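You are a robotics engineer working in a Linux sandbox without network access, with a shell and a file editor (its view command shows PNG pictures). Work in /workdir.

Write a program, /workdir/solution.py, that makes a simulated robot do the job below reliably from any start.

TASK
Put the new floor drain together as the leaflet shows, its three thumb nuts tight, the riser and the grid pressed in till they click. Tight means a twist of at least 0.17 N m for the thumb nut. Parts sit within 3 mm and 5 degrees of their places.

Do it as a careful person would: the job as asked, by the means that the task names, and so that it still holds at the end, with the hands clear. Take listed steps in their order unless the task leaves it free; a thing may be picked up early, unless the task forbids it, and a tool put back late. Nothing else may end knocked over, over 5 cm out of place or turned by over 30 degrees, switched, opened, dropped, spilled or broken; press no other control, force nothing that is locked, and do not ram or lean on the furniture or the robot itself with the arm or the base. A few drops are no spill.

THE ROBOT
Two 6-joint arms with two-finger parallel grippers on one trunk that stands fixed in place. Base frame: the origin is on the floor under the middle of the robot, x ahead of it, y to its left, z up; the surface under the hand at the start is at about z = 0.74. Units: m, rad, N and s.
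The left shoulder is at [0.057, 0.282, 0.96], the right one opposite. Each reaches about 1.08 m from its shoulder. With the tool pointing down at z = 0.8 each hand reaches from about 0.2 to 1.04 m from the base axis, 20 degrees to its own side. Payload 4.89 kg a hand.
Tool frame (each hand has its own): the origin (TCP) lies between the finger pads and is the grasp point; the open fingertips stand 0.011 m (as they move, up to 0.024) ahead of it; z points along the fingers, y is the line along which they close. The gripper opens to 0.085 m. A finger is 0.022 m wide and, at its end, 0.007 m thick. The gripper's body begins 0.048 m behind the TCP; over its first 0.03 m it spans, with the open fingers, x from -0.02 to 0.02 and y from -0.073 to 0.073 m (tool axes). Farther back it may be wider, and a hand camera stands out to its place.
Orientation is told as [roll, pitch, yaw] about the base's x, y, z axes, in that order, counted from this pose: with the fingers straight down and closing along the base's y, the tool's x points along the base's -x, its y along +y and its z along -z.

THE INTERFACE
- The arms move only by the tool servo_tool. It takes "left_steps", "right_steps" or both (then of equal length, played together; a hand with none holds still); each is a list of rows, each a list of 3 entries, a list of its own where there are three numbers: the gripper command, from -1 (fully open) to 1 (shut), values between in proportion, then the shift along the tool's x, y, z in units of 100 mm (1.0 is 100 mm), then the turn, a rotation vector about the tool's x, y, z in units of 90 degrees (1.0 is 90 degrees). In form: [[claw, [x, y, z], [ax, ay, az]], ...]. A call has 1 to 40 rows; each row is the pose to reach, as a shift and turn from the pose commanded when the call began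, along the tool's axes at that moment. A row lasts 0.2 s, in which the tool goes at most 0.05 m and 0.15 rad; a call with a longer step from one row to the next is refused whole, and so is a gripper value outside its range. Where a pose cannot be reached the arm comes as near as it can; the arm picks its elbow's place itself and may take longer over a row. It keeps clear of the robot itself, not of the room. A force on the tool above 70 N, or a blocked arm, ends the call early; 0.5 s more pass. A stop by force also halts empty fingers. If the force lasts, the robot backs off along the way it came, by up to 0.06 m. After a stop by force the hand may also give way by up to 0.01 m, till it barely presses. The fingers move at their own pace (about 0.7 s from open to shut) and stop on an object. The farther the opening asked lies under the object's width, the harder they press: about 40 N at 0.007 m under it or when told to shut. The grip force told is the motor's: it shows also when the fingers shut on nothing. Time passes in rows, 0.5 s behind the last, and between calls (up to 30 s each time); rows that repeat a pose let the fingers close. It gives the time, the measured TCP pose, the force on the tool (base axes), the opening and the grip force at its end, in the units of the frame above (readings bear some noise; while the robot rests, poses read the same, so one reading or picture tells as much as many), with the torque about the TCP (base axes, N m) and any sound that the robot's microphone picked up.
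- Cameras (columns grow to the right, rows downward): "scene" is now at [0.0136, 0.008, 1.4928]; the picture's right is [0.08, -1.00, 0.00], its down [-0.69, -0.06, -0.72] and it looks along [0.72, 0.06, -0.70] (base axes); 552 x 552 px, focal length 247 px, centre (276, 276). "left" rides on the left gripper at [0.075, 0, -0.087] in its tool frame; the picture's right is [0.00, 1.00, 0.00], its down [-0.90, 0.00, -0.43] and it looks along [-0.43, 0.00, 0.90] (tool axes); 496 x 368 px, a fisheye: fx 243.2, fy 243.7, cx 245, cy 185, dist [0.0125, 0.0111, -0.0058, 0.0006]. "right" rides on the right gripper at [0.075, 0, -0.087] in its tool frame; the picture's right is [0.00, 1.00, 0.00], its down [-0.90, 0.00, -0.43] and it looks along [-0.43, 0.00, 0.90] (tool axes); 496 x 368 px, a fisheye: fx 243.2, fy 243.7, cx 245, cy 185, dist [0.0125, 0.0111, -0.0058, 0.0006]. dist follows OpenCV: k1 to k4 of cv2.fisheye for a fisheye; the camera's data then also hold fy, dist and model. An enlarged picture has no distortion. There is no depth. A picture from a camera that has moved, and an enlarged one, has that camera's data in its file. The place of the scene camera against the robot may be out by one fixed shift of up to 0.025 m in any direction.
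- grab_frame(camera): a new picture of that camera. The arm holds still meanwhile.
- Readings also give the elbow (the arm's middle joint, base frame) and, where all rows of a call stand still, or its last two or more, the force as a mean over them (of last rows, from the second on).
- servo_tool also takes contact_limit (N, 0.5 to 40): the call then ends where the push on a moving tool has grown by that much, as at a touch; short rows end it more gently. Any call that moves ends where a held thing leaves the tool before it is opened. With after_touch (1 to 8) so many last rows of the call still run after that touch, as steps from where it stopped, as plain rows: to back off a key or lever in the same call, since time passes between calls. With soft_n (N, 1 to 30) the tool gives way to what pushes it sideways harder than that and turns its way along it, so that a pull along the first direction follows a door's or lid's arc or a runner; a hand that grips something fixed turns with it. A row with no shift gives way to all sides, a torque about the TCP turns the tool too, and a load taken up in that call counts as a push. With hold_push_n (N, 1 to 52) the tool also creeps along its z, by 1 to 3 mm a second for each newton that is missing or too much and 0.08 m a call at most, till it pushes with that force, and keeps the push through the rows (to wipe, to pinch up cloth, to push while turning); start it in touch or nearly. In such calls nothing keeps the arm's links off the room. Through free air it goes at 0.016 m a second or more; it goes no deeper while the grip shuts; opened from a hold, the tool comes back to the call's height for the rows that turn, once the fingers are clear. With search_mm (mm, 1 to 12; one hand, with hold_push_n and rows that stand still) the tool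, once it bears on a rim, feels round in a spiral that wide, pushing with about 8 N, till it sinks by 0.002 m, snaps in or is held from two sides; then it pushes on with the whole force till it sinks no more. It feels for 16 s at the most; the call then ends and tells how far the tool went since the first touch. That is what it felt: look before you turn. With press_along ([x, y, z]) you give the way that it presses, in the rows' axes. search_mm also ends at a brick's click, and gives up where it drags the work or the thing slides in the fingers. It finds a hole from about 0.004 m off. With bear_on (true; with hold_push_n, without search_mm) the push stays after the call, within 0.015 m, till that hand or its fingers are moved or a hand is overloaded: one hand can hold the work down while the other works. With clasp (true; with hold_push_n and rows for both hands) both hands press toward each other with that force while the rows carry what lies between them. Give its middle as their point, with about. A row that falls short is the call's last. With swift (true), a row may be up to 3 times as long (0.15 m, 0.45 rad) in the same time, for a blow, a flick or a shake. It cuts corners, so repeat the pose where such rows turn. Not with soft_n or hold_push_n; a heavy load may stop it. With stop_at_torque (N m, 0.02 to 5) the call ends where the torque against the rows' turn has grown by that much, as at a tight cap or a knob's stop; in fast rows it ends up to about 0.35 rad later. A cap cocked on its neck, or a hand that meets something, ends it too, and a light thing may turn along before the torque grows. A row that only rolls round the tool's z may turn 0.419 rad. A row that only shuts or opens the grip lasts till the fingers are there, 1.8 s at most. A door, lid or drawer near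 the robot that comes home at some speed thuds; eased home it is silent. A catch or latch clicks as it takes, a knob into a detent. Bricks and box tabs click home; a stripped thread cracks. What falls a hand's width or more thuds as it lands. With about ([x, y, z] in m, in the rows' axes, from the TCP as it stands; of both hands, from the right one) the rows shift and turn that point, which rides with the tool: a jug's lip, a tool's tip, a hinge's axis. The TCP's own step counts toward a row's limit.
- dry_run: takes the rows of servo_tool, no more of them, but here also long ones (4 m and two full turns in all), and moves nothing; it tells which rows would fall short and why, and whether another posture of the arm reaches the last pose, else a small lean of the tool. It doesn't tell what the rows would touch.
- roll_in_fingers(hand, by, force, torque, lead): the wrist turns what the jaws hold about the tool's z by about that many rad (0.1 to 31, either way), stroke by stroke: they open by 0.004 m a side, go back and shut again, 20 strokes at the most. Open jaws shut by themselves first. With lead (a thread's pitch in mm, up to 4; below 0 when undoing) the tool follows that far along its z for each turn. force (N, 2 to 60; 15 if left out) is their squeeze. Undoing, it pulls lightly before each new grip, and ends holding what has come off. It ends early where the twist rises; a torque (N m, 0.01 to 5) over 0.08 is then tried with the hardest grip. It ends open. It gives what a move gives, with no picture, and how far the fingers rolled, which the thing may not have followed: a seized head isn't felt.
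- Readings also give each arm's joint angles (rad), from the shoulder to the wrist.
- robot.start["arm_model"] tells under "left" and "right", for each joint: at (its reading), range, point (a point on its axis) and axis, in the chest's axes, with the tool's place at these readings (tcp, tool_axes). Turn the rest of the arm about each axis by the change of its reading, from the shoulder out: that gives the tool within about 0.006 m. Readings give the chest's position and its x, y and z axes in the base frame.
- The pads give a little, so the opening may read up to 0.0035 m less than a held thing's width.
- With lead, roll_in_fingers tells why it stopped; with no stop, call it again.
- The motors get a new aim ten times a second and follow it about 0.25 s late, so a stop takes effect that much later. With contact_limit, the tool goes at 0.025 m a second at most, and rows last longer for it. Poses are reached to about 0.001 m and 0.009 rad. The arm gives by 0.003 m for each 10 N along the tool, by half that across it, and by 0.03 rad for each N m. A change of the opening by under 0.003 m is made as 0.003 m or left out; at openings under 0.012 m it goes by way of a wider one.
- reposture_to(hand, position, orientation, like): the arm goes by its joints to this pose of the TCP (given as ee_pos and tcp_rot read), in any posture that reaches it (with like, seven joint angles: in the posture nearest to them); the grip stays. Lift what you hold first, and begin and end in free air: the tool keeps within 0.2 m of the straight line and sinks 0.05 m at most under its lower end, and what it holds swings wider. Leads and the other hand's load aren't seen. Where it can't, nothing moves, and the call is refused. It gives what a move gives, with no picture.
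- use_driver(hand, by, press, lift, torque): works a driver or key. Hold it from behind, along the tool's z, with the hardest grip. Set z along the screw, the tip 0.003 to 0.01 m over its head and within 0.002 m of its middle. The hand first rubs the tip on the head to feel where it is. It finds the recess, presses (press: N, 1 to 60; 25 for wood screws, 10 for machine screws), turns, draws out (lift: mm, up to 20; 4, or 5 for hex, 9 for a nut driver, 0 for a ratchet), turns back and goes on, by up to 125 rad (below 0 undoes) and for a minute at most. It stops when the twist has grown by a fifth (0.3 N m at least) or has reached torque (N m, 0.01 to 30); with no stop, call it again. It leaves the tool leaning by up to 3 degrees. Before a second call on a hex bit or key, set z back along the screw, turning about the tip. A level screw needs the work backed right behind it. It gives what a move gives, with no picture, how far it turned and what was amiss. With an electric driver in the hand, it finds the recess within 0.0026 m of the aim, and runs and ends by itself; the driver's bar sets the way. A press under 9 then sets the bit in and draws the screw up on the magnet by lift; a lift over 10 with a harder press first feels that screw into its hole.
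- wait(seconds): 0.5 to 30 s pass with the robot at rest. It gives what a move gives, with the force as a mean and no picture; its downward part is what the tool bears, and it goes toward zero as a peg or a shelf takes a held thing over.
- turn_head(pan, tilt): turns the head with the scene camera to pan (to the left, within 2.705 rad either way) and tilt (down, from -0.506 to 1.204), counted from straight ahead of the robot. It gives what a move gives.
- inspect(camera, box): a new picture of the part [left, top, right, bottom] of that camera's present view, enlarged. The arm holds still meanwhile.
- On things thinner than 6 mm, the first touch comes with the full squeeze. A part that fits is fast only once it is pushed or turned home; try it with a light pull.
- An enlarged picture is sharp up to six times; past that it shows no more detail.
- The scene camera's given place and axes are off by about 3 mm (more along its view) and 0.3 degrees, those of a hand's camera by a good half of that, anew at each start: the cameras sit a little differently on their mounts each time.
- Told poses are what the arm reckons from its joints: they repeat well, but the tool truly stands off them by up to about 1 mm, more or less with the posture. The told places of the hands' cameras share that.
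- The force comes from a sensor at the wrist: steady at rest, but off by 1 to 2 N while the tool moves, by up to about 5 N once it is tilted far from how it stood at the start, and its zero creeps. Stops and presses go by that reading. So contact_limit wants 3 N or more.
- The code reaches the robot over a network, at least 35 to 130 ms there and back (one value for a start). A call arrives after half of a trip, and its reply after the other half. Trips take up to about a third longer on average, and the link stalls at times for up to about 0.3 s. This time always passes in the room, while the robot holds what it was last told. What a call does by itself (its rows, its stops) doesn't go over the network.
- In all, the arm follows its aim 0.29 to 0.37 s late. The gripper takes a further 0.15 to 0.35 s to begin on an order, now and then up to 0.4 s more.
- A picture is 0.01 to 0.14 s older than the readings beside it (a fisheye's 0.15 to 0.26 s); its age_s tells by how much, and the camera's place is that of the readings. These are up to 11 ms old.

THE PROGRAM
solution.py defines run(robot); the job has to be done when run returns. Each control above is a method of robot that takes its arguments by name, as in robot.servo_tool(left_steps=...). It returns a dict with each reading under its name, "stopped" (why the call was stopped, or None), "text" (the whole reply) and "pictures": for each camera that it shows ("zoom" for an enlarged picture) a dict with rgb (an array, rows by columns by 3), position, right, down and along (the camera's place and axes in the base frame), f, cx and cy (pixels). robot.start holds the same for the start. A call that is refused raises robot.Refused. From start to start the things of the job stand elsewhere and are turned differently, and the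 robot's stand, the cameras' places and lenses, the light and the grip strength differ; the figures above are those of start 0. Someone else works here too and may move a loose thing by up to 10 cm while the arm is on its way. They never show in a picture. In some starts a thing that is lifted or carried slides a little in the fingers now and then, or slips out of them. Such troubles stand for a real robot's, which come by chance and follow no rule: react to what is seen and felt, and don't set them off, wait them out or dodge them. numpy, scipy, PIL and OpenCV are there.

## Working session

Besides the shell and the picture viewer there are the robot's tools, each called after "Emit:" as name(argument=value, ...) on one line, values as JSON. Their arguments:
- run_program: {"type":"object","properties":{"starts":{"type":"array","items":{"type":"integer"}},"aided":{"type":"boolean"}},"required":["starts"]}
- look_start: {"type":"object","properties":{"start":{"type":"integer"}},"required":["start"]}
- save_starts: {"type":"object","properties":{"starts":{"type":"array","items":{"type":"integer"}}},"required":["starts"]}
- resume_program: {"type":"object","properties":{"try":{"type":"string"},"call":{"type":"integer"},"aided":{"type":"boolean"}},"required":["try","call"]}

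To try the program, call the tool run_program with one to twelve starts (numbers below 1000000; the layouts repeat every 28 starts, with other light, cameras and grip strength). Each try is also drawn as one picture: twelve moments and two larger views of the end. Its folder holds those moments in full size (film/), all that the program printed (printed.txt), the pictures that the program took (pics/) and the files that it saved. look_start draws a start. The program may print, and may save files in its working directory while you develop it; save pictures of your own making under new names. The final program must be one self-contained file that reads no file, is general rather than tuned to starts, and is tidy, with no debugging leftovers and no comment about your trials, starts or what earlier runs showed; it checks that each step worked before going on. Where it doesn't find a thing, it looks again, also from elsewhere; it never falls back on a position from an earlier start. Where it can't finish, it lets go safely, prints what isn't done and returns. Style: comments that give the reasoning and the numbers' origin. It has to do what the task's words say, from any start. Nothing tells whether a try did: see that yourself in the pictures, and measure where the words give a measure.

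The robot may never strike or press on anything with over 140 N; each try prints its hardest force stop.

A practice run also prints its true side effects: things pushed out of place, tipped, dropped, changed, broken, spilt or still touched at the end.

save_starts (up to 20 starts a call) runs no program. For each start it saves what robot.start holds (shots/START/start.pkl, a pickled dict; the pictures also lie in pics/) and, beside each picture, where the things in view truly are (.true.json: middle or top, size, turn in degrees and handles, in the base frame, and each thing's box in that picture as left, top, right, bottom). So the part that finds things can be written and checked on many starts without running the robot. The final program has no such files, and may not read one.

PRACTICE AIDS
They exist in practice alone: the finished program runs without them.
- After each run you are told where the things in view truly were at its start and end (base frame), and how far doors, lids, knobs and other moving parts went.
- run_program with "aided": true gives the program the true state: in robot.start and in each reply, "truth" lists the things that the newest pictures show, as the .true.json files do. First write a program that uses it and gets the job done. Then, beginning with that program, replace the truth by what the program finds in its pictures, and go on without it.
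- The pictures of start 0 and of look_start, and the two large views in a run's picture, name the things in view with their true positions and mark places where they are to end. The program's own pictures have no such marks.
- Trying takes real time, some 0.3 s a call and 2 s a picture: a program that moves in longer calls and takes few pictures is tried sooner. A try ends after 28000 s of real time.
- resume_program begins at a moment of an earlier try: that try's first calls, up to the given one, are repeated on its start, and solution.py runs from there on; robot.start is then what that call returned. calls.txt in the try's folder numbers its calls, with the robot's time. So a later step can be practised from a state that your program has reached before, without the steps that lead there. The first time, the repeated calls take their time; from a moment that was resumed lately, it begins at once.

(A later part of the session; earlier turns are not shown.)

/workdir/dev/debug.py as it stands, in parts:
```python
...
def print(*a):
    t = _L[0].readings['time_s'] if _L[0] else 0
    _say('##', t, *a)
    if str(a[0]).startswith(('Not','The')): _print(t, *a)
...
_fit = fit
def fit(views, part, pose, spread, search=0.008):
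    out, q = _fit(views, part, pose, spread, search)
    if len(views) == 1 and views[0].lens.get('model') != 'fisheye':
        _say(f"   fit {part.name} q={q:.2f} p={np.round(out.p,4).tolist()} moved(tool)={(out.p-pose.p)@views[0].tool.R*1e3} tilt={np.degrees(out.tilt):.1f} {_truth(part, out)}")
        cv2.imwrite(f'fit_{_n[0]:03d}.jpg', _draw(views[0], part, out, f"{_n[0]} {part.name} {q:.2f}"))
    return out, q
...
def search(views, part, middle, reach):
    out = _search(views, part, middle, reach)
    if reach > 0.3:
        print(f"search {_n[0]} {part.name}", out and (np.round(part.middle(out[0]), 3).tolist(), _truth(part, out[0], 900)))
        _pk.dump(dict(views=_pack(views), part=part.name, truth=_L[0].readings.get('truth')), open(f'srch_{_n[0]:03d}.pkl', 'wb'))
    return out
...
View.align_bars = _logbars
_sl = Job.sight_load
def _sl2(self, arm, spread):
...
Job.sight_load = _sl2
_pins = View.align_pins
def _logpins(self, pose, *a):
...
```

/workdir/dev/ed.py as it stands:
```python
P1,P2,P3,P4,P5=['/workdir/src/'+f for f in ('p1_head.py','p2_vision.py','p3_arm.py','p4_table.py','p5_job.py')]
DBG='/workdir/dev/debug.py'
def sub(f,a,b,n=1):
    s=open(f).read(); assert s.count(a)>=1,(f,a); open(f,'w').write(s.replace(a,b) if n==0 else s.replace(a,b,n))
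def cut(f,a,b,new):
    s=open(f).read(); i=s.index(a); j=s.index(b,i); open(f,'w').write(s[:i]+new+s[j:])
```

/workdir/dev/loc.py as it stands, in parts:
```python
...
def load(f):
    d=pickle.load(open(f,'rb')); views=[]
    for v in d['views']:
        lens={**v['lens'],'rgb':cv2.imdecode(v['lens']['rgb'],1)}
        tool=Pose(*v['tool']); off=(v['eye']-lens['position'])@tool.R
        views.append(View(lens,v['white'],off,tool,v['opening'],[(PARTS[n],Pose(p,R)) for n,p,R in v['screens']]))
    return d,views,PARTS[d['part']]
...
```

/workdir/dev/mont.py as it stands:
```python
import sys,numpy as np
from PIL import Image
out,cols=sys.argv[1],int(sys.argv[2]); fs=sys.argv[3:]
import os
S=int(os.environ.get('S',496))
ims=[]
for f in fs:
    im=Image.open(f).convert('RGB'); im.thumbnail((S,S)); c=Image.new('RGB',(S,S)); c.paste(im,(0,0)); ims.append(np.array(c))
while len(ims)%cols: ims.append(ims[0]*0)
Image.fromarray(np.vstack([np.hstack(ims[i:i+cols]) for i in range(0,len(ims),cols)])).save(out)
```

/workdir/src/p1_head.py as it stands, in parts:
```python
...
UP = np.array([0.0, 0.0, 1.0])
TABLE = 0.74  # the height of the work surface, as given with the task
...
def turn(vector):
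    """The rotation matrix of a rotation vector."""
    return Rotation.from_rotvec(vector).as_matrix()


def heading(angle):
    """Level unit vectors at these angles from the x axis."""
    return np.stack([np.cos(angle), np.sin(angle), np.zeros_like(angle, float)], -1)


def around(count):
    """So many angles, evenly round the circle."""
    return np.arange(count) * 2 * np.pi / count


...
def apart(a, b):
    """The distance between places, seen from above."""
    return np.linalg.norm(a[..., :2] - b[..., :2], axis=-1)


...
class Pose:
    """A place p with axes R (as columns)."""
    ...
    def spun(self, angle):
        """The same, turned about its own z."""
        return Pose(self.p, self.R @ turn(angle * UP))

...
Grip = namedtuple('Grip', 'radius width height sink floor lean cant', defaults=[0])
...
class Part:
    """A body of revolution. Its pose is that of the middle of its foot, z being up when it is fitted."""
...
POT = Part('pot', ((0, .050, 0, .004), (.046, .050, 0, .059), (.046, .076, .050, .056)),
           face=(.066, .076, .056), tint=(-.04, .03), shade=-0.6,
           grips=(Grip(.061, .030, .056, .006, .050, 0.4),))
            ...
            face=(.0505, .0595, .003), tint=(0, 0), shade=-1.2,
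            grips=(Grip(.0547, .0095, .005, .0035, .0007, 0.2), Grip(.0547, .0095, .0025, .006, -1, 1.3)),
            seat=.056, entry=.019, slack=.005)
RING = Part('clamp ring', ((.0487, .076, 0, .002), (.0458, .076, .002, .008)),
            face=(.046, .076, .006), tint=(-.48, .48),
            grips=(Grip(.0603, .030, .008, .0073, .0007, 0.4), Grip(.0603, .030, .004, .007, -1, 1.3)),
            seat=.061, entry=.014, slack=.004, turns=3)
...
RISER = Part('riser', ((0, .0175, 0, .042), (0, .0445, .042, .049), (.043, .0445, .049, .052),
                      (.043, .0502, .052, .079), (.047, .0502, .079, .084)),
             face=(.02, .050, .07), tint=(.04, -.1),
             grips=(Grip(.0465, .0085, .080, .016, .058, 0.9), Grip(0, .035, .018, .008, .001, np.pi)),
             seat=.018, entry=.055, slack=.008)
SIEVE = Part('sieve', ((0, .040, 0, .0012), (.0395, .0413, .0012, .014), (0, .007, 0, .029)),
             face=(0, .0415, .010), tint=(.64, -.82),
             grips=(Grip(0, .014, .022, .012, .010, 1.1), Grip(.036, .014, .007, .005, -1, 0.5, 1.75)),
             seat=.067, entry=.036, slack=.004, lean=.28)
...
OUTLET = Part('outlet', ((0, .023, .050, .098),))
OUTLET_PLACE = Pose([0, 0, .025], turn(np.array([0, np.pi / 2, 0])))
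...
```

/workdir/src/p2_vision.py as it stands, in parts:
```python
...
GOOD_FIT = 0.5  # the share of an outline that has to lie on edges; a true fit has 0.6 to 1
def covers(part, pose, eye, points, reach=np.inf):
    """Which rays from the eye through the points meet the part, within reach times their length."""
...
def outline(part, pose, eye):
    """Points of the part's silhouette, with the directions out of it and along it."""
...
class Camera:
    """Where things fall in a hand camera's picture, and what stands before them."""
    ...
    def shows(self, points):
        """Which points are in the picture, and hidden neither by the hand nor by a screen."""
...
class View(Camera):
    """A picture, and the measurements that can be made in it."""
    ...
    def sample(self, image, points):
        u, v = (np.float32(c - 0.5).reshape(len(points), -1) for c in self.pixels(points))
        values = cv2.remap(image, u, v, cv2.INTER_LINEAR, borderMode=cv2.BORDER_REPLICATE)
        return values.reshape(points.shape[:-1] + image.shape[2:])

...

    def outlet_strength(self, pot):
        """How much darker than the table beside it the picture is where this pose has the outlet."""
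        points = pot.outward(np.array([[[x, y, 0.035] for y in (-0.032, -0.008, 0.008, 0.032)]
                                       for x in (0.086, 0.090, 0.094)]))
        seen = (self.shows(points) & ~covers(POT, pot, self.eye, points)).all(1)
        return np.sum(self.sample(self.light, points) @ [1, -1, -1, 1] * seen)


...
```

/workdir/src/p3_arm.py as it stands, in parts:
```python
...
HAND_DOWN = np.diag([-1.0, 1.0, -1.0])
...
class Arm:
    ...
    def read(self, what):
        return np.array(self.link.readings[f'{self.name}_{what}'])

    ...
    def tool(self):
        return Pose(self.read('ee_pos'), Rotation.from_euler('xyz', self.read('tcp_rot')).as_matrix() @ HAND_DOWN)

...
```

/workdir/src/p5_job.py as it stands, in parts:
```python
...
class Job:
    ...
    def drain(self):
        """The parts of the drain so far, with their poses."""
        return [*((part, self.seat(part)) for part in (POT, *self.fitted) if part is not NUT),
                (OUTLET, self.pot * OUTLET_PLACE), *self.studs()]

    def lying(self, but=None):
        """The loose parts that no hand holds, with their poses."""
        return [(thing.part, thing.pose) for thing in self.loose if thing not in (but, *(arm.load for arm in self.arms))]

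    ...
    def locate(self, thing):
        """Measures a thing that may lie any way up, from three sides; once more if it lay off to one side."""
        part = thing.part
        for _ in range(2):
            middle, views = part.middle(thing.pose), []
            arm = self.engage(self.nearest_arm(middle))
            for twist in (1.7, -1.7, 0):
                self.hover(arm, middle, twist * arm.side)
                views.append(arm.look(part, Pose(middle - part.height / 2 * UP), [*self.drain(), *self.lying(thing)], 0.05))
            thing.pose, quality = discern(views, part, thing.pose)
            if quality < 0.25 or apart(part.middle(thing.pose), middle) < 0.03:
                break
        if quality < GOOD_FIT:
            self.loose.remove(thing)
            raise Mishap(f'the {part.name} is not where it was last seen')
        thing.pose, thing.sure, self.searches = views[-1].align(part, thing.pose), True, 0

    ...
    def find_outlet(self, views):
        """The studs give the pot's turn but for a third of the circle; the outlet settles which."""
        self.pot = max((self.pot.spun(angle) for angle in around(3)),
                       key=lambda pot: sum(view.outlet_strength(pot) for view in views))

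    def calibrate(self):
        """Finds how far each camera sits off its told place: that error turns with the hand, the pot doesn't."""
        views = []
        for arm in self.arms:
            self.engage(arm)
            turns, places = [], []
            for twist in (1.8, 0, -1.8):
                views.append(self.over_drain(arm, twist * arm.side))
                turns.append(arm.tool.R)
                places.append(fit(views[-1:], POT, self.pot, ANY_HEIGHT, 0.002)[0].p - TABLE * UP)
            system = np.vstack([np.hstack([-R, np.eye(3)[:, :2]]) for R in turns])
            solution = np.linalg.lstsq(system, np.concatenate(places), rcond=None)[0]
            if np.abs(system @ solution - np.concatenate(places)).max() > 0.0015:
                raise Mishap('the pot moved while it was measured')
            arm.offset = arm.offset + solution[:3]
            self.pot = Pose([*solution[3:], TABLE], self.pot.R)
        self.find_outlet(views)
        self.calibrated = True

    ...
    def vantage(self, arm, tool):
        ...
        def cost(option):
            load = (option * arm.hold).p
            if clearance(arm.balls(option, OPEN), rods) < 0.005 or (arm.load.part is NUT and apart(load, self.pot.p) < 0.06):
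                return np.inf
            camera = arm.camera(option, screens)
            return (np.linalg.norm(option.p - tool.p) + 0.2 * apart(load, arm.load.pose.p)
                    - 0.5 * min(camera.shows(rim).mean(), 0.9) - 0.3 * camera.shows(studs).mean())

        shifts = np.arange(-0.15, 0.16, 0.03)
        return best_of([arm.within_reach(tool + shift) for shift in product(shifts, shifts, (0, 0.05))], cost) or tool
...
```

```bash
cd /workdir; S=500 python dev/mont.py /tmp/m.jpg 3 runs/026_start28/fit_318.jpg runs/026_start28/fit_320.jpg runs/026_start28/fit_322.jpg; ls runs/026_start28/pics | tail -30 | tr '\n' ' '; cat runs/026_start28/pics/$(ls runs/026_start28/pics | grep json | tail -1) | head -c 600
```

```text
330_zoom.json 330_zoom.png 338_zoom.json 338_zoom.png 346_zoom.json 346_zoom.png 347_zoom.json 347_zoom.png 354_zoom.json 354_zoom.png 357_zoom.json 357_zoom.png 360_zoom.json 360_zoom.png 362_zoom.json 362_zoom.png 364_zoom.json 364_zoom.png 366_zoom.json 366_zoom.png 368_zoom.json 368_zoom.png 371_zoom.json 371_zoom.png 381_zoom.json 381_zoom.png 382_zoom.json 382_zoom.png 383_zoom.json 383_zoom.png {"position": [0.7349, 0.0513, 0.9702], "right": [-0.5887, 0.8083, -0.0032], "down": [0.728, 0.532, 0.4324], "along": [0.3512, 0.2522, -0.9017], "f": 387.6, "cx": 237.7, "cy": 367.8, "age_s": 0.239}
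```

View /tmp/m.jpg

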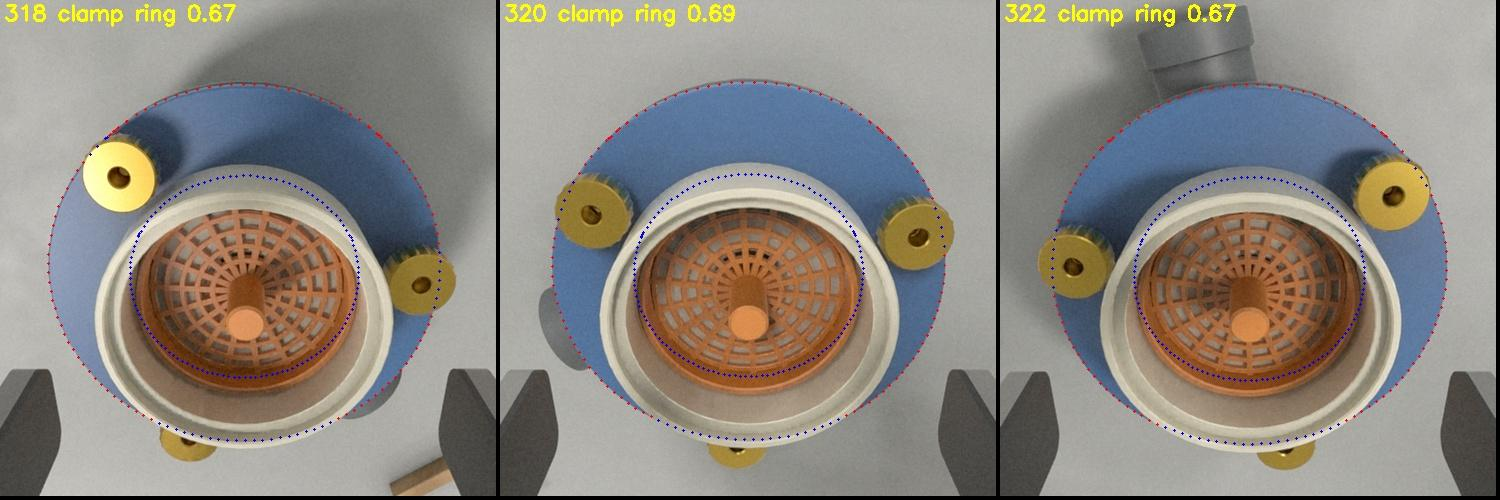

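```bash
cd /workdir; ls runs/026_start28/pics | head -12 | tr '\n' ' '; sed -n 1,14p runs/026_start28/calls.txt | cut -c1-140; grep -c . runs/026_start28/calls.txt; ls runs/026_start28/pics/*.png | wc -l; grep -c "^[0-9]* \(inspect\|grab_frame\)" runs/026_start28/log.txt
```

```text
000_left.json 000_left.png 000_right.json 000_right.png 000_scene.json 000_scene.png 003_left.json 003_left.png 006_left.json 006_left.png 007_right.json 007_right.png 1 2.1 s servo_tool
2 4.3 s servo_tool
3 4.3 s grab_frame
4 5.7 s servo_tool
5 5.8 s grab_frame
6 5.8 s grab_frame
7 7.2 s servo_tool
8 7.2 s grab_frame
9 21.6 s servo_tool
10 25.1 s servo_tool
11 25.2 s inspect
12 29.0 s servo_tool
13 29.1 s inspect
14 32.9 s servo_tool
345
73
70
```

```bash
cd /workdir; cat > dev/pics.py <<'E'
# helpers: rebuild Views from a run's pictures
import sys, glob, pickle, time, os, json, re
exec(''.join(open(f).read() for f in sorted(glob.glob('/workdir/src/p[1-9]*.py'))))
np.set_printoptions(precision=2, suppress=True, linewidth=200)
def pic(f):
    d=json.load(open(f[:-4]+'.json')); d['rgb']=cv2.imread(f)[...,::-1].copy(); return d
def run_views(run):
    """yields (call number, who, hand, picture, tool, opening, following log lines)"""
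    files=[f for f in sorted(glob.glob(run+'/pics/*.png')) if '/000_' not in f]
    L=open(run+'/log.txt').read().split('\n'); tool={}; k=0
    st=json.load(open(sorted(glob.glob(run+'/state_*.json'))[0]))
    for i,l in enumerate(L):
        m=re.match(r'\d+ t=\S+ ([lr]) .*p=(\[.*?\]) r=(\[.*?\]).* w=(\S+)',l)
        if m: tool[m[1]]=(Pose(eval(m[2]),Rotation.from_euler('xyz',eval(m[3])).as_matrix()@HAND_DOWN),float(m[4]))
        m=re.match(r'(\d+) (inspect|grab_frame) (\w+) (.*)',l)
        if m:
            a=st['arms'][m[3]=='right']; f=files[k]; k+=1
            yield int(m[1]),m[4],(lambda screens=(),f=f,a=a,t=tool[m[3][0]]: View(pic(f),np.array(a['white']['A']),np.array(a['offset']['A']),*t,screens)),L[i+1:i+4]
E
cat > /tmp/t3.py <<'E'
exec(open('/workdir/dev/pics.py').read())
SOCKET=Part('o',((0,.021,.05,.086),(0,.023,.086,.098)))
def strength(view,pot,done):
    pose=pot*OUTLET_PLACE
    P,out,along=outline(OUTLET,pose,view.eye)
    view.screens=[(POT,pot)]+([(p,pot+p.seat*UP) for p in (RING,RISER)] if done else [])
    ok=view.shows(P+.002*out)&view.shows(P-.002*out)
    if not ok.any(): return 0,0
    P,out=P[ok],out[ok]
    offs=np.arange(-.004,.0041,.0005)
    prof=view.sample(view.light,P[:,None]+offs[:,None]*out[:,None])
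    sharp=np.abs(2*(prof[:,3:-1]-prof[:,1:-3])-(prof[:,4:]-prof[:,:-4])).max(1)
    return np.sum(np.clip(sharp/0.1,0,1)),ok.sum()
for run in sorted(glob.glob('/workdir/runs/026_start*')):
    V=list(run_views(run)); out=run[-2:]
    cal=[v for v in V if 'calibrate' in v[1] or (v[0]<23 and 'sight_drain' in v[1])]
    n0=int(re.search(r'>> (\d+) fit_grid',open(run+'/log.txt').read())[1])
    for name,vs in (('cal',cal),('grid',[v for v in V if v[0]>n0][:3])):
        res=np.zeros((3,3))
        for n,who,mk,nxt in vs:
            m=re.search(r'fit (pot|clamp ring) .*p=(\[.*?\])',nxt[0]); y=re.search(r'yaw=(\S+)',nxt[1])
            if not m or not y: continue
            t=float(re.search(r'yaw (\S+)',nxt[0])[1]) if name=='cal' else float(y[1])-90
            pot=Pose([*eval(m[2])[:2],TABLE],turn(np.radians(t+90)*UP)); view=mk()
            for k,a in enumerate(around(3)):
                res[k,:2]+=strength(view,pot.spun(a),name=='grid'); view.screens=[]; res[k,2]+=view.outlet_strength(pot.spun(a))
        out+=f"  {name} "+' '.join(f'{s:.0f}/{c:.0f}({o:.1f})' for s,c,o in res)
    print(out)
E
python /tmp/t3.py
```

```text
28  cal 379/397(12.0) 109/377(2.2) 80/431(0.9)  grid 148/154(2.9) 84/162(4.3) 54/202(1.0)
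29  cal 361/370(12.7) 111/387(0.3) 94/393(1.1)  grid 137/138(6.6) 38/176(0.4) 19/148(0.1)
30  cal 376/402(12.1) 58/435(0.6) 43/341(0.1)  grid 147/163(3.0) 27/151(0.3) 24/186(1.2)
31  cal 347/383(11.0) 72/355(-0.7) 105/374(-3.4)  grid 129/139(5.7) 41/148(-0.7) 58/183(-0.2)
32  cal 360/403(12.2) 88/387(-1.3) 75/403(-0.1)  grid 141/148(5.1) 29/135(0.1) 50/183(0.3)
33  cal 350/358(12.5) 64/407(0.8) 61/420(0.7)  grid 141/144(5.8) 17/155(-0.1) 16/151(0.4)
34  cal 347/358(22.1) 64/404(0.2) 68/356(1.5)  grid 170/174(7.4) 36/151(0.6) 48/159(3.7)
35  cal 383/385(10.9) 88/395(-1.5) 80/402(-1.4)  grid 141/145(2.9) 56/149(1.8) 33/185(0.9)
36  cal 381/392(12.5) 67/372(-0.1) 76/399(0.5)  grid 150/158(5.3) 23/132(-0.1) 43/185(0.1)
37  cal 377/394(13.4) 176/380(2.7) 138/430(0.8)  grid 152/155(2.7) 92/156(2.8) 65/183(1.7)
39  cal 365/401(13.5) 121/384(-3.1) 51/380(-1.7)  grid 128/144(6.6) 38/174(0.1) 22/146(0.4)
40  cal 394/409(12.8) 113/407(-0.5) 86/363(0.2)  grid 135/142(6.6) 60/153(-0.2) 53/152(0.3)
```

```bash
cd /workdir; sed -i 's#sharp/0.1,#sharp/0.25,#' /tmp/t3.py; python /tmp/t3.py | sed 's/([-0-9.]*)//g' | awk '{printf "%s", $1; for(i=2;i<=NF;i++) if ($i ~ /\//) {split($i,a,"/"); printf " %.2f", a[1]/a[2]} else printf " %s", $i; print ""}'
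for s in 30 32 35 36 39; do echo == $s; n=$(grep -n "fingers missed" runs/026_start$s/log.txt | head -1 | cut -d: -f1); W=170 ./lg 026_start$s $((n-5)) $((n-1)) ; grep "discern" runs/026_start$s/log.txt | awk -v t=$(sed -n ${n}p runs/026_start$s/log.txt | cut -d' ' -f2) '$2>t' | head -1 | cut -c1-170; done
```

```text
28 cal 0.82 0.12 0.08 grid 0.81 0.24 0.11
29 cal 0.75 0.14 0.10 grid 0.83 0.12 0.05
30 cal 0.69 0.06 0.05 grid 0.64 0.07 0.05
31 cal 0.59 0.08 0.13 grid 0.53 0.11 0.13
32 cal 0.61 0.11 0.07 grid 0.70 0.09 0.12
33 cal 0.79 0.06 0.06 grid 0.69 0.05 0.05
34 cal 0.91 0.06 0.08 grid 0.94 0.12 0.16
35 cal 0.88 0.09 0.08 grid 0.91 0.21 0.07
36 cal 0.76 0.07 0.08 grid 0.76 0.07 0.10
37 cal 0.87 0.20 0.13 grid 0.91 0.26 0.14
39 cal 0.57 0.17 0.05 grid 0.46 0.11 0.06
40 cal 0.78 0.12 0.10 grid 0.64 0.16 0.14
== 30
 fit thumb nut q=0.92 p=[0.836,0.1436,0.7397] moved(tool)=[-0.4 -3.7 0.3] tilt=0.0 err [ 1. -0.4 0.2] tilt 0 yaw -4.0
168 l grasp<pick<bring p=[0.8367,0.1441,0.7987] r=[0,0,2.36] F=[-0.8,-0.1,0.7] Mz=0.01 w=0.0405 g=0.1 
169 l grasp<pick<bring p=[0.8361,0.1433,0.7691] r=[0,0,2.35] F=[-1.2,-0.3,1.0] Mz=0.02 w=0.0405 g=0.0 {'cl': 5} 
170 l set_fingers<grasp<pick p=[0.8361,0.1434,0.7692] r=[0,0,2.35] F=[-1.2,-0.4,1.0] Mz=0.02 w=0.0 g=22.2 
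## 348.0 discern 189 thumb nut q=0.86 mid=[0.8657, 0.0947, 0.7474] tilt=0.0 err [ 0.7 -0.3 -0.6] tilt 0 yaw -11.0 cpu=3.0
== 32
 fit thumb nut q=0.89 p=[0.626,-0.1677,0.7398] moved(tool)=[ 1.1 -0.6 0.2] tilt=0.0 err [ 1. -0.7 0.3] tilt 0 yaw 101.0
148 r grasp<pick<bring p=[0.6263,-0.167,0.7995] r=[0,0,2.88] F=[0.3,-0.4,0.1] Mz=0.0 w=0.0399 g=0.1 
149 r grasp<pick<bring p=[0.6266,-0.168,0.7683] r=[0,0,2.88] F=[0.5,-0.4,0.4] Mz=-0.03 w=0.0399 g=0.1 {'cl': 5} 
150 r set_fingers<grasp<pick p=[0.6266,-0.1681,0.7683] r=[0,0,2.88] F=[0.6,-0.1,0.5] Mz=-0.03 w=0.0 g=21.9 
## 325.8 discern 169 thumb nut q=0.00 mid=[0.6271, -0.1515, 0.752] tilt=90.0 err [ 18.1 112.5   4. ] tilt 0 yaw 100.0 cpu=8.4
== 35
 fit thumb nut q=0.93 p=[0.8155,0.094,0.7402] moved(tool)=[ 1.1 0.1 -0.2] tilt=0.0 err [ 0.5 -1. 0.7] tilt 0 yaw 178.0
176 l grasp<pick<bring p=[0.8151,0.0936,0.7994] r=[0,0,2.1] F=[-0.4,-0.1,-0.2] Mz=0.01 w=0.0403 g=0.1 
177 l grasp<pick<bring p=[0.8157,0.0943,0.7695] r=[0,0,2.1] F=[-0.4,0.4,0.5] Mz=0.01 w=0.0403 g=0.1 {'cl': 5} 
178 l set_fingers<grasp<pick p=[0.8157,0.0944,0.7695] r=[0,0,2.1] F=[-0.2,0.3,0.7] Mz=0.01 w=0.0 g=26.5 
## 344.9 discern 197 thumb nut q=0.01 mid=[0.821, 0.0983, 0.752] tilt=57.3 err [-17.  -90.7   4. ] tilt 0 yaw 178.0 cpu=4.5
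== 36
 fit thumb nut q=0.93 p=[0.7979,0.05,0.7397] moved(tool)=[ 0.3 -5. 0.3] tilt=0.0 err [-0.1 -1. 0.2] tilt 0 yaw -6.0
146 l grasp<pick<bring p=[0.7981,0.05,0.7989] r=[0,0,2.35] F=[0,0.5,0.1] Mz=0.01 w=0.04 g=0.1 
147 l grasp<pick<bring p=[0.7985,0.0498,0.7694] r=[0,-0.01,2.36] F=[0.1,1.3,0.1] Mz=0.01 w=0.04 g=0.1 {'cl': 5} 
148 l set_fingers<grasp<pick p=[0.7984,0.0498,0.7693] r=[0,-0.01,2.36] F=[0,1.1,0.3] Mz=0.01 w=0.0 g=29.7 
## 302.1 discern 167 thumb nut q=0.01 mid=[0.7975, 0.0497, 0.752] tilt=90.0 err [-84.5  18.7   4. ] tilt 0 yaw 149.0 cpu=8.4
== 39
 fit seal q=0.99 p=[0.8909,-0.1569,0.753] moved(tool)=[-0.3 -1.9 -1. ] tilt=0.0 err [ 0.9 -0.9 1.5] tilt 0 yaw -128.0
50 r grasp<pick<bring p=[0.8913,-0.2122,0.8087] r=[-0.01,0,0] F=[0,0.1,0.5] Mz=0.01 w=0.0257 g=0.0 
51 r grasp<pick<bring p=[0.8918,-0.2111,0.7787] r=[0,0,0] F=[0,0.3,0.1] Mz=0.0 w=0.0257 g=0.1 {'cl': 5} 
52 r set_fingers<grasp<pick p=[0.8918,-0.2111,0.7796] r=[0,0,0] F=[-0.6,0.2,3.1] Mz=0.0 w=0.0 g=25.8 
## 141.9 discern 71 seal q=0.93 mid=[0.8928, -0.1635, 0.7548] tilt=0.0 err [ 0.8 -0.5  0.8] tilt 0 yaw -129.0 cpu=2.8
```

```bash
cd /workdir; grep -h -A1 "inspect.*sight<pick" runs/026*/log.txt | grep "fit \(seal\|clamp\)" | sed 's/moved.*tilt=0.0//; s/  */ /g' | cut -c1-90; grep -h "discern.*sieve" runs/026*/log.txt | cut -d' ' -f4- | cut -c1-110; n=$(grep -n "bars 64.8" runs/026_start34/log.txt | cut -d: -f1); W=170 ./lg 026_start34 $((n-4)) $((n+12))
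```

```text
 fit seal q=1.00 p=[0.8403, -0.1389, 0.7518] err [0.3 0.1 0.3] tilt 0 yaw -82.0
 fit clamp ring q=0.91 p=[0.6995, 0.4146, 0.7518] err [ 1.5 -0.4 -0.2] tilt 0 yaw -105.0
 fit seal q=0.99 p=[0.9281, -0.1635, 0.7526] err [ 0.1 -0.5 1.1] tilt 0 yaw -97.0
 fit clamp ring q=0.89 p=[0.9015, 0.3719, 0.7517] err [-0.5 -0.1 -0.3] tilt 0 yaw -64.0
 fit seal q=1.00 p=[0.8715, -0.2325, 0.7523] err [ 0.5 -0.5 0.8] tilt 0 yaw -77.0
 fit clamp ring q=0.84 p=[0.7112, 0.2567, 0.7522] err [1.2 0.7 0.2] tilt 0 yaw -95.0
 fit seal q=1.00 p=[0.8472, -0.2099, 0.7518] err [-0.8 0.1 0.3] tilt 0 yaw -90.0
 fit clamp ring q=0.90 p=[0.7365, 0.3136, 0.752] err [0.5 0.6 0. ] tilt 0 yaw -73.0
 fit seal q=0.99 p=[0.8583, -0.3046, 0.7518] err [ 0.3 -0.6 0.3] tilt 0 yaw -63.0
 fit clamp ring q=0.86 p=[0.8389, 0.2323, 0.7523] err [0.9 0.3 0.3] tilt 0 yaw -90.0
 fit seal q=0.99 p=[0.8874, -0.1736, 0.7524] err [0.4 0.4 0.9] tilt 0 yaw -98.0
 fit clamp ring q=0.87 p=[0.7412, 0.3473, 0.7514] err [ 0.2 0.3 -0.6] tilt 0 yaw -88.0
 fit seal q=1.00 p=[0.8839, -0.1232, 0.7527] err [-0.1 -0.2 1.2] tilt 0 yaw -71.0
 fit clamp ring q=0.85 p=[0.7062, 0.4004, 0.7512] err [ 0.2 0.4 -0.8] tilt 0 yaw -94.0
 fit seal q=1.00 p=[0.8739, -0.272, 0.7521] err [-0.1 -0. 0.6] tilt 0 yaw -98.0
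 fit clamp ring q=0.88 p=[0.7383, 0.268, 0.7523] err [ 0.3 -1. 0.3] tilt 0 yaw -88.0
 fit seal q=0.99 p=[0.9024, -0.3077, 0.7522] err [-0.6 -0.7 0.7] tilt 0 yaw -87.0
 fit clamp ring q=0.90 p=[0.776, 0.2172, 0.7519] err [-0. -0.8 -0.1] tilt 0 yaw -58.0
 fit seal q=1.00 p=[0.8581, -0.2559, 0.7514] err [ 0.1 -0.9 -0.1] tilt 0 yaw -110.0
 fit clamp ring q=0.87 p=[0.6754, 0.2781, 0.7517] err [ 1.4 -1.9 -0.3] tilt 0 yaw -82.0
 fit clamp ring q=0.93 p=[0.8312, 0.1859, 0.74] err [ 0.2 -1.1 -0. ] tilt 0 yaw -105.0
 fit seal q=0.99 p=[0.8909, -0.1569, 0.753] err [ 0.9 -0.9 1.5] tilt 0 yaw -128.0
 fit seal q=0.98 p=[0.8931, -0.1637, 0.752] err [ 1.1 -0.7 0.5] tilt 0 yaw -129.0
 fit clamp ring q=0.87 p=[0.7645, 0.2985, 0.7515] err [ 0.5 -0.5 -0.5] tilt 0 yaw -100.0
 fit seal q=1.00 p=[0.8751, -0.2255, 0.7523] err [ 0.1 -0.5 0.8] tilt 0 yaw -117.0
 fit clamp ring q=0.89 p=[0.7412, 0.3087, 0.7518] err [ 0.2 -0.3 -0.2] tilt 0 yaw -91.0
314 sieve q=0.72 mid=[0.774, 0.0841, 0.8209] tilt=0.0 err [0.  0.1 0.9] tilt 0 yaw 8.0 cpu=11.4
352 sieve q=0.82 mid=[0.8911, 0.2002, 0.755] tilt=0.0 err [0.1 0.2 1. ] tilt 0 yaw -14.0 cpu=2.9
376 sieve q=0.73 mid=[0.8239, 0.044, 0.8205] tilt=0.0 err [0.9 0.  0.5] tilt 0 yaw -28.0 cpu=11.0
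357 sieve q=0.87 mid=[0.9059, 0.2148, 0.7543] tilt=0.0 err [ 0.9 -0.2  0.3] tilt 0 yaw 94.0 cpu=2.8
381 sieve q=0.49 mid=[0.7357, -0.0189, 0.8202] tilt=0.0 err [0.7 0.1 0.2] tilt 0 yaw 67.0 cpu=11.4
399 sieve q=0.66 mid=[0.7357, -0.0191, 0.8206] tilt=0.0 err [ 0.7 -0.1  0.6] tilt 0 yaw 67.0 cpu=10.6
325 sieve q=0.61 mid=[0.8087, -0.0521, 0.8206] tilt=0.0 err [-0.3 -0.1  0.6] tilt 0 yaw -10.0 cpu=11.5
357 sieve q=0.68 mid=[0.76, -0.063, 0.8208] tilt=0.0 err [-0.  -1.   0.8] tilt 0 yaw -117.0 cpu=11.9
359 sieve q=0.67 mid=[0.8351, 0.0244, 0.8207] tilt=0.0 err [0.1 0.4 0.7] tilt 0 yaw -26.0 cpu=11.7
341 sieve q=0.73 mid=[0.7769, 0.0857, 0.8207] tilt=0.0 err [-0.1 -0.3  0.7] tilt 0 yaw 41.0 cpu=10.6
380 sieve q=0.64 mid=[0.7707, -0.0499, 0.8209] tilt=0.0 err [ 0.7 -0.9  0.9] tilt 0 yaw 69.0 cpu=11.7
426 sieve q=0.83 mid=[0.8459, 0.0496, 0.7549] tilt=0.0 err [-0.1 -0.4  0.9] tilt 0 yaw -107.0 cpu=3.0
452 sieve q=0.70 mid=[0.7993, -0.0959, 0.8204] tilt=0.0 err [ 0.3 -0.9  0.4] tilt 0 yaw -66.0 cpu=10.3
350 sieve q=0.68 mid=[0.7673, 0.0311, 0.8205] tilt=0.0 err [-0.7 -1.9  0.5] tilt 0 yaw -86.0 cpu=12.2
333 sieve q=0.64 mid=[0.7357, 0.0337, 0.8205] tilt=0.0 err [ 0.7 -0.3  0.5] tilt 0 yaw 53.0 cpu=11.0
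362 sieve q=0.52 mid=[0.7309, 0.1055, 0.8205] tilt=0.0 err [0.9 0.5 0.5] tilt 0 yaw -161.0 cpu=12.2
 fit grid q=0.31 p=[0.7747,0.0861,0.8524] moved(tool)=[2.2 0. 1. ] tilt=1.2 err [-2.4 0.2 -1.1] tilt 1 yaw 155.0
## 725.9 held 64.3
## 725.9 bars 64.8 err [-2.4 0.2 -1.1] tilt 1 yaw 155.0
## 725.9 >> 361 set_down right
362 r carry<_dropcarry<set_down p=[0.7041,-0.0307,0.8838] r=[0,0,0.26] F=[-0.2,-0.3,0.5] Mz=-0.01 w=0.0278 g=42.6 
363 r carry<_dropcarry<set_down p=[0.7049,-0.0314,0.7896] r=[0,0,0.26] F=[-0.3,-0.2,0.2] Mz=0.0 w=0.0278 g=43.6 
364 r carry<_dropcarry<set_down p=[0.6796,-0.0698,0.7895] r=[0,0,0.37] F=[0.6,0.4,-0.3] Mz=0.03 w=0.0278 g=42.9 
365 r set_down<bring<fit_grid p=[0.6807,-0.0704,0.7691] r=[0,0,0.36] F=[-0.1,0,1.2] Mz=0.02 w=0.0278 g=42.7 {'cl': 4} STOP touch 
366 r set_fingers<release<set_down p=[0.6807,-0.0704,0.7691] r=[0,0,0.36] F=[-0.1,0.2,0.7] Mz=0.01 w=0.0366 g=0.1 
367 r set_down<bring<fit_grid p=[0.6808,-0.0702,0.7993] r=[0,0,0.36] F=[-0.1,-0.1,0.3] Mz=0.03 w=0.0366 g=0.1 
## 734.4 >> 367 pick grid
 plan right 0 slant 0.00 lean 0.00 twist -0.06
368 r travel<pick<bring p=[0.681,-0.07,0.8747] r=[0,0,0.36] F=[-0.2,-0.4,-0.2] Mz=0.0 w=0.0366 g=0.1 
369 r travel<pick<bring p=[0.6796,-0.0702,0.8751] r=[0,0,0.26] F=[-0.3,-0.2,0] Mz=0.03 w=0.0851 g=0.0 
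```

```bash
cd /workdir; grep -h -A1 "inspect.*sight_load" runs/026*/log.txt | grep "fit " | grep -v nut | awk '{n=($2=="trap"||$2=="clamp")?$3:$2; for(i=1;i<=NF;i++) if ($i ~ /^q=/) a[n]=a[n] " " substr($i,3)} END {for (k in a) print k, a[k]}'; python - <<'E'
import cv2, numpy as np
a=[cv2.imread(f'runs/026_start{s}/loc_{n}.jpg') for s,n in ((30,381),(40,362))]
b=np.hstack([cv2.resize(cv2.imread(f'runs/026_start34/fit_{n}.jpg'),(400,400)) for n in (360,376,377) if cv2.imread(f'runs/026_start34/fit_{n}.jpg') is not None])
cv2.imwrite('/tmp/m.jpg',np.vstack(a+[np.pad(b,((0,0),(0,1200-b.shape[1]),(0,0)))]))
E
```

```text
grid  0.76 0.49 0.40 0.77 0.76 0.61 0.31 0.51 0.46 0.74 0.79 0.76 0.49
sieve  0.80 0.72 0.82 0.71 0.86 0.67 0.82 0.76 0.62 0.72 0.83 0.78
ring  0.80 0.82 0.76 0.79 0.85 0.81 0.78 0.79 0.75 0.85 0.85 0.85 0.82 0.83 0.79 0.77 0.75
riser  0.82 0.81 0.82 0.82 0.84 0.80 0.72 0.79 0.81 0.84 0.82 0.82 0.83
cup  0.93 0.91 0.93 0.89 0.91 0.87 0.87 0.91 0.91 0.88 0.90 0.90
seal  0.81 0.72 0.74 0.78 0.78 0.79 0.77 0.81 0.80 0.80 0.78 0.82[ WARN:0@0.017] global loadsave.cpp:275 findDecoder imread_('runs/026_start34/fit_376.jpg'): can't open/read file: check file path/integrity
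[ WARN:0@0.017] global loadsave.cpp:275 findDecoder imread_('runs/026_start34/fit_377.jpg'): can't open/read file: check file path/integrity
```

View /tmp/m.jpg

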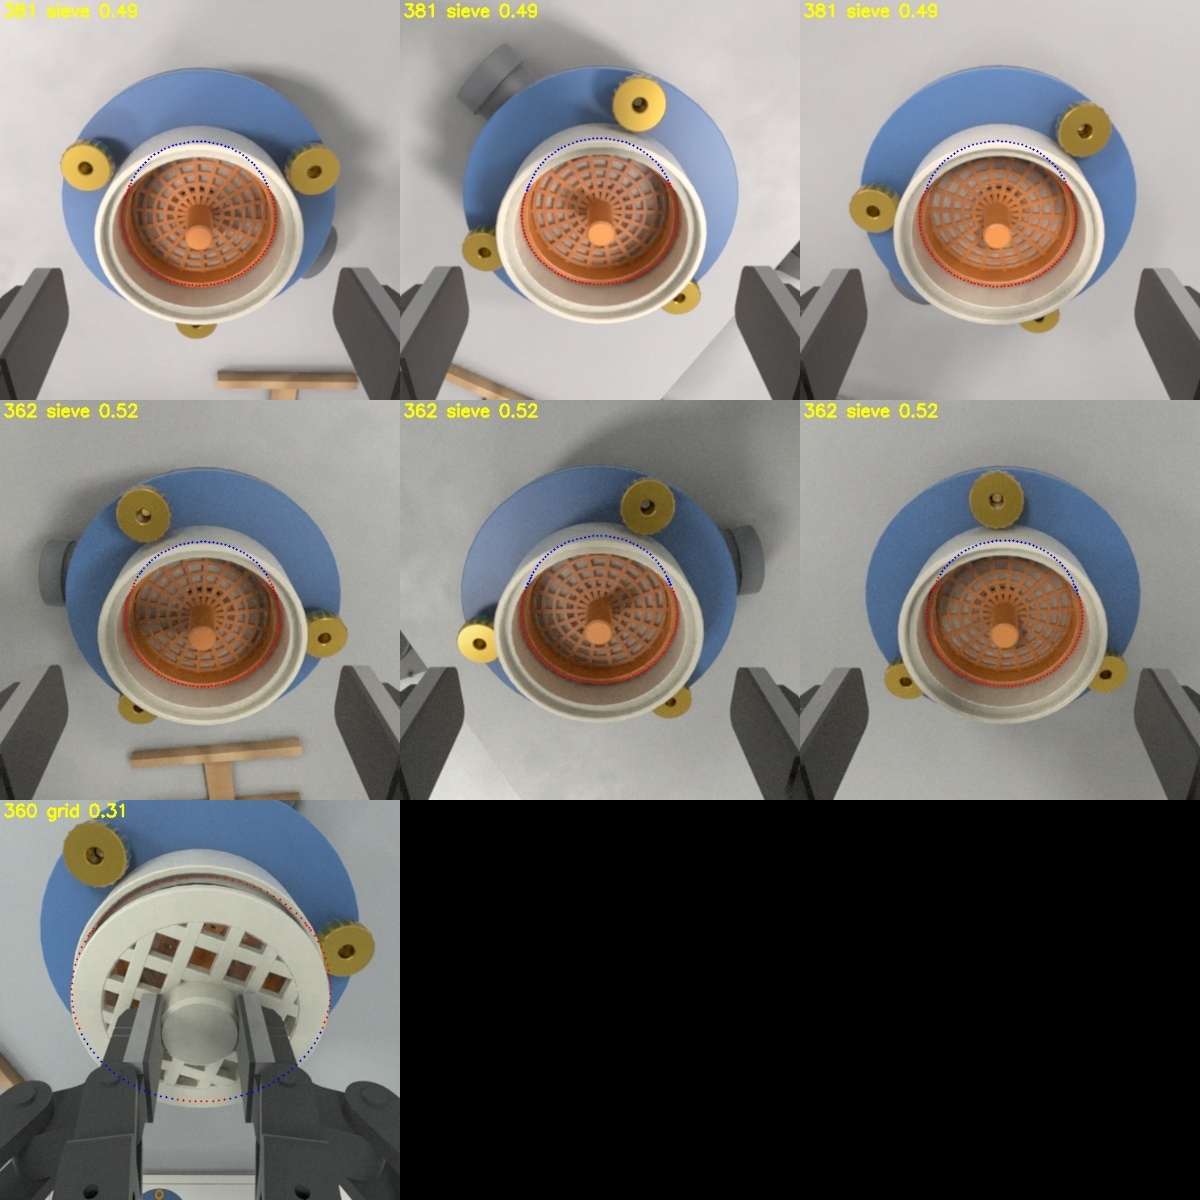

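```bash
cd /workdir; python - <<'E'
exec(open('/workdir/dev/ed.py').read())
cut(P2,"    def outlet_strength(self, pot):","def fit(",'''    def outlet_edges(self, pot, covering):
        """How sharp an edge there is (0 to 1) at each point in sight of the outlet's outline; shadows have none."""
        points, out, _ = outline(OUTLET, pot * OUTLET_PLACE, self.eye)
        camera = Camera(self.lens, self.place, self.tool, self.opening, covering)
        shown = camera.shows(points + 0.002 * out) & camera.shows(points - 0.002 * out)
        light = self.sample(self.light, points[:, None] + np.linspace(-0.004, 0.004, 17)[:, None] * out[:, None])[shown]
        sharp = 2 * (light[:, 3:-1] - light[:, 1:-3]) - (light[:, 4:] - light[:, :-4])
        return np.minimum(np.abs(sharp).max(1) / 0.25, 1)


''')
cut(P5,"        self.pot = max((self.pot.spun(angle) for angle in around(3)),","    def calibrate(",'''        def sharpness(pot):
            covering = [(part, pose) for part, pose in self.drain() if part in (POT, RING, RISER)] + self.lying()
            edges = np.concatenate([view.outlet_edges(pot, covering) for view in views])
            return edges.sum() / (len(edges) + 10)

        self.pot = max((self.pot.spun(angle) for angle in around(3)), key=sharpness)

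''')
sub(P5,'''settles which."""
        def sharp''','''settles which."""
        def sharp''')
sub(P5,"        if quality < GOOD_FIT:\n            self.loose.remove(thing)","        # In the riser, the sieve casts its colour on the wall, which blurs its edge.\n        if quality < (0.35 if part is SIEVE and apart(thing.pose.p, self.pot.p) < 0.01 else GOOD_FIT):\n            self.loose.remove(thing)")
sub(P5,"""            camera = arm.camera(option, screens)
            return (np.linalg.norm(option.p - tool.p) + 0.2 * apart(load, arm.load.pose.p)
""","""            camera = arm.camera(option, screens)
            halo = load + (arm.load.part.radius + 0.005) * heading(around(24))  # the grid doesn't show against the riser
            return (np.linalg.norm(option.p - tool.p) + 0.2 * apart(load, arm.load.pose.p)
                    + sum(covers(*screen, camera.eye, halo).mean() for screen in screens)
""")
sub(P1,"Grip(.0547, .0095, .005, .0035, .0007, 0.2)","Grip(.0547, .0095, .005, .0042, .0007, 0.2)")
s=open(DBG).read(); i=s.index("_sl = Job.sight_load"); j=s.index("_pins = View.align_pins"); open(DBG,'w').write(s[:i]+s[j:])
E
for s in 34 35; do echo == $s; grep "^## .*>>\|pins" runs/026_start$s/log.txt | awk '/pins/ {split($2,a,"="); if ($3 !~ /=-?[0-2]\./) printf " [%s %s %s]", a[2], $3, $4; next} {printf " %s", $5}' | cut -c1-1200; echo; done
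```

```text
== 34
 survey calibrate [56.2 turned=56.2 k=1.90] fit_part pick free_hands survey fit_part fit_part pick fit_part pick [-3.6 turned=-3.6 k=2.60] [56.0 turned=56.0 k=1.37] start_nut pick [155.2 turned=-21.0 k=2.24] start_nut pick start_nut pick set_down pick tighten tighten tighten fit_part pick press_riser fit_part pick fit_grid pick set_down pick

== 35
 survey calibrate [6.4 turned=6.4 k=1.71] fit_part pick fit_part pick fit_part pick [6.8 turned=6.8 k=1.45] start_nut pick start_nut pick [-40.0 turned=-47.2 k=2.12] start_nut pick set_down pick free_hands survey free_hands survey start_nut pick tighten [-44.8 turned=-3.4 k=2.49] tighten tighten fit_part pick press_riser fit_part pick fit_grid pick
```

```bash
cd /workdir; n=$(grep -n "turned=-47.2" runs/026_start35/log.txt | cut -d: -f1); W=190 ./lg 026_start35 $((n-26)) $((n+8)); n=$(grep -n "turned=-21.0" runs/026_start34/log.txt | cut -d: -f1); W=190 ./lg 026_start34 $((n-12)) $((n+2))
```

```text
128 r set_fingers<start_nut<work p=[0.8276,-0.0225,0.8416] r=[0,0,-2.43] F=[0.7,-0.4,0] Mz=-0.01 w=0.0339 g=0.0 
## 229.1 >> 128 start_nut
## 229.1 >> 128 pick thumb nut
 plan right 0 slant 0.00 lean 0.00 twist 2.54
129 r travel<pick<bring p=[0.8274,-0.0226,0.8681] r=[0,0,-2.43] F=[0.5,-0.2,0.1] Mz=-0.06 w=0.0339 g=0.1 
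130 r travel<pick<bring p=[0.7427,-0.1429,0.869] r=[0,0,0.44] F=[0.5,0.4,-0.3] Mz=-0.02 w=0.0847 g=0.1 
131 r travel<pick<bring p=[0.6784,-0.236,0.8681] r=[0,0.01,2.62] F=[0.3,0.3,0.1] Mz=-0.03 w=0.0847 g=0.1 
 fit thumb nut q=0.87 p=[0.675,-0.2405,0.7401] moved(tool)=[-0.1 6.2 -0.1] tilt=0.0 err [ 1. -0.5 0.6] tilt 0 yaw 48.0
133 r grasp<pick<bring p=[0.6744,-0.2397,0.799] r=[0.01,0,2.62] F=[0.1,-0.1,0.1] Mz=-0.02 w=0.0399 g=0.0 
134 r grasp<pick<bring p=[0.6745,-0.2408,0.7687] r=[0,0,2.62] F=[0.7,-0.4,0.7] Mz=-0.01 w=0.0399 g=0.1 {'cl': 5} 
135 r set_fingers<grasp<pick p=[0.6746,-0.2408,0.7689] r=[0,0,2.62] F=[0.7,-0.1,1.0] Mz=-0.01 w=0.0231 g=35.5 
 fit thumb nut q=0.72 p=[0.6741,-0.2409,0.7401] moved(tool)=[-0.6 0.5 -0. ] tilt=0.3 err [ 0.1 -1. -0.4] tilt 1 yaw 47.0
137 r carry<_dropcarry<line_up p=[0.6749,-0.2408,0.7885] r=[0,0,2.62] F=[0,-0.1,-1.0] Mz=-0.02 w=0.0231 g=36.0 
138 r carry<_dropcarry<line_up p=[0.7162,-0.1802,0.7891] r=[0,0,2.81] F=[0.2,-0.3,-0.6] Mz=-0.02 w=0.0231 g=35.8 
139 r carry<_dropcarry<line_up p=[0.7161,-0.1814,0.8742] r=[0,0.01,2.82] F=[0.5,-0.5,-0.4] Mz=-0.04 w=0.0231 g=35.5 
140 r carry<_dropcarry<line_up p=[0.7385,-0.1494,0.8735] r=[0,0,2.91] F=[0,-0.4,-0.4] Mz=-0.02 w=0.0231 g=35.7 
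 fit thumb nut q=0.73 p=[0.7378,-0.1492,0.8447] moved(tool)=[-0.9 -0. 0. ] tilt=0.2 err [-0.2 -0.2 0.2] tilt 1 yaw 64.0
## 249.6 slide [-0.3 -0.5 0. ] 0.73
 fit clamp ring q=0.02 p=[0.7992,-0.081,0.8009] moved(tool)=[-2.8 0.3 -0.1] tilt=0.0 
 fit clamp ring q=0.74 p=[0.7678,-0.0444,0.8009] moved(tool)=[ 0.5 0.1 -0.1] tilt=0.0 err [ 0.8 -0.4 -0.1] tilt 0 yaw -131.0
 pins yaw=-40.0 turned=-47.2 k=2.12
 pins yaw=-40.0 turned=0.0 k=1.30
145 r travel<lower<bring p=[0.7176,-0.0028,0.8738] r=[0,0,2.97] F=[0.3,-0.6,-0.8] Mz=-0.02 w=0.0231 g=35.6 
146 r lower<bring<start_nut p=[0.7192,-0.0033,0.85] r=[0,0,2.98] F=[0.1,-0.2,0.1] Mz=-0.01 w=0.0231 g=35.5 
147 r lower<bring<start_nut p=[0.7195,-0.0029,0.8433] r=[0,0,2.97] F=[0.5,-0.8,1.3] Mz=-0.04 w=0.0231 g=36.2 {'cl': 4} STOP touch 
## 254.8 gap 5.6
148 r roll<catch_thread<lower p=[0.7188,-0.0034,0.8424] r=[0,0,-2.36] F=[0.7,-0.3,0.6] Mz=0.0 w=0.0231 g=22.5 {'stop_at_torque': 0.06} 
149 r catch_thread<lower<bring p=[0.7189,-0.0033,0.8454] r=[-0.01,0,-2.36] F=[0.7,0.3,-3.5] Mz=0.0 w=0.0231 g=22.3 
## 261.2 pull 3.6
## 224.0 pull 3.4
129 l catch_thread<lower<bring p=[0.7769,0.1479,0.8437] r=[0,0,-0.06] F=[0.1,0.1,-1.0] Mz=0.03 w=0.0233 g=26.4 
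130 l roll<stroke<start_nut p=[0.777,0.1479,0.8438] r=[0,0,2.56] F=[0.2,-0.5,0.5] Mz=0.02 w=0.0344 g=0.0 
131 l roll<stroke<start_nut p=[0.7769,0.1474,0.843] r=[0,0,-2.94] F=[0.6,0,0.5] Mz=0.03 w=0.0233 g=25.1 {'stop_at_torque': 0.06} 
132 l set_fingers<start_nut<work p=[0.777,0.1474,0.843] r=[0,0,-2.94] F=[0,-0.3,0.4] Mz=0.01 w=0.0344 g=0.0 
133 l travel<hover<over_drain p=[0.7768,0.1474,0.8679] r=[0,0,-2.94] F=[0,0.2,0.5] Mz=-0.01 w=0.0344 g=0.1 
134 l travel<hover<over_drain p=[0.7858,0.0957,0.9103] r=[0,0,-0.25] F=[0.1,0,0.1] Mz=0.0 w=0.0851 g=0.0 
 fit clamp ring q=0.05 p=[0.7982,0.0917,0.8007] moved(tool)=[ 6.7 -0.6 -0.1] tilt=0.0 err [15.2 8.7 -0.3] tilt 0 yaw -175.0
 fit clamp ring q=0.89 p=[0.7824,0.0834,0.8006] moved(tool)=[-0.5 -0.2 0.1] tilt=0.0 err [-0.6 0.4 -0.4] tilt 0 yaw -175.0
 pins yaw=155.2 turned=-21.0 k=2.24
 pins yaw=155.2 turned=0.0 k=1.44
 plan left 0 slant 0.00 lean 0.00 twist -0.09
```

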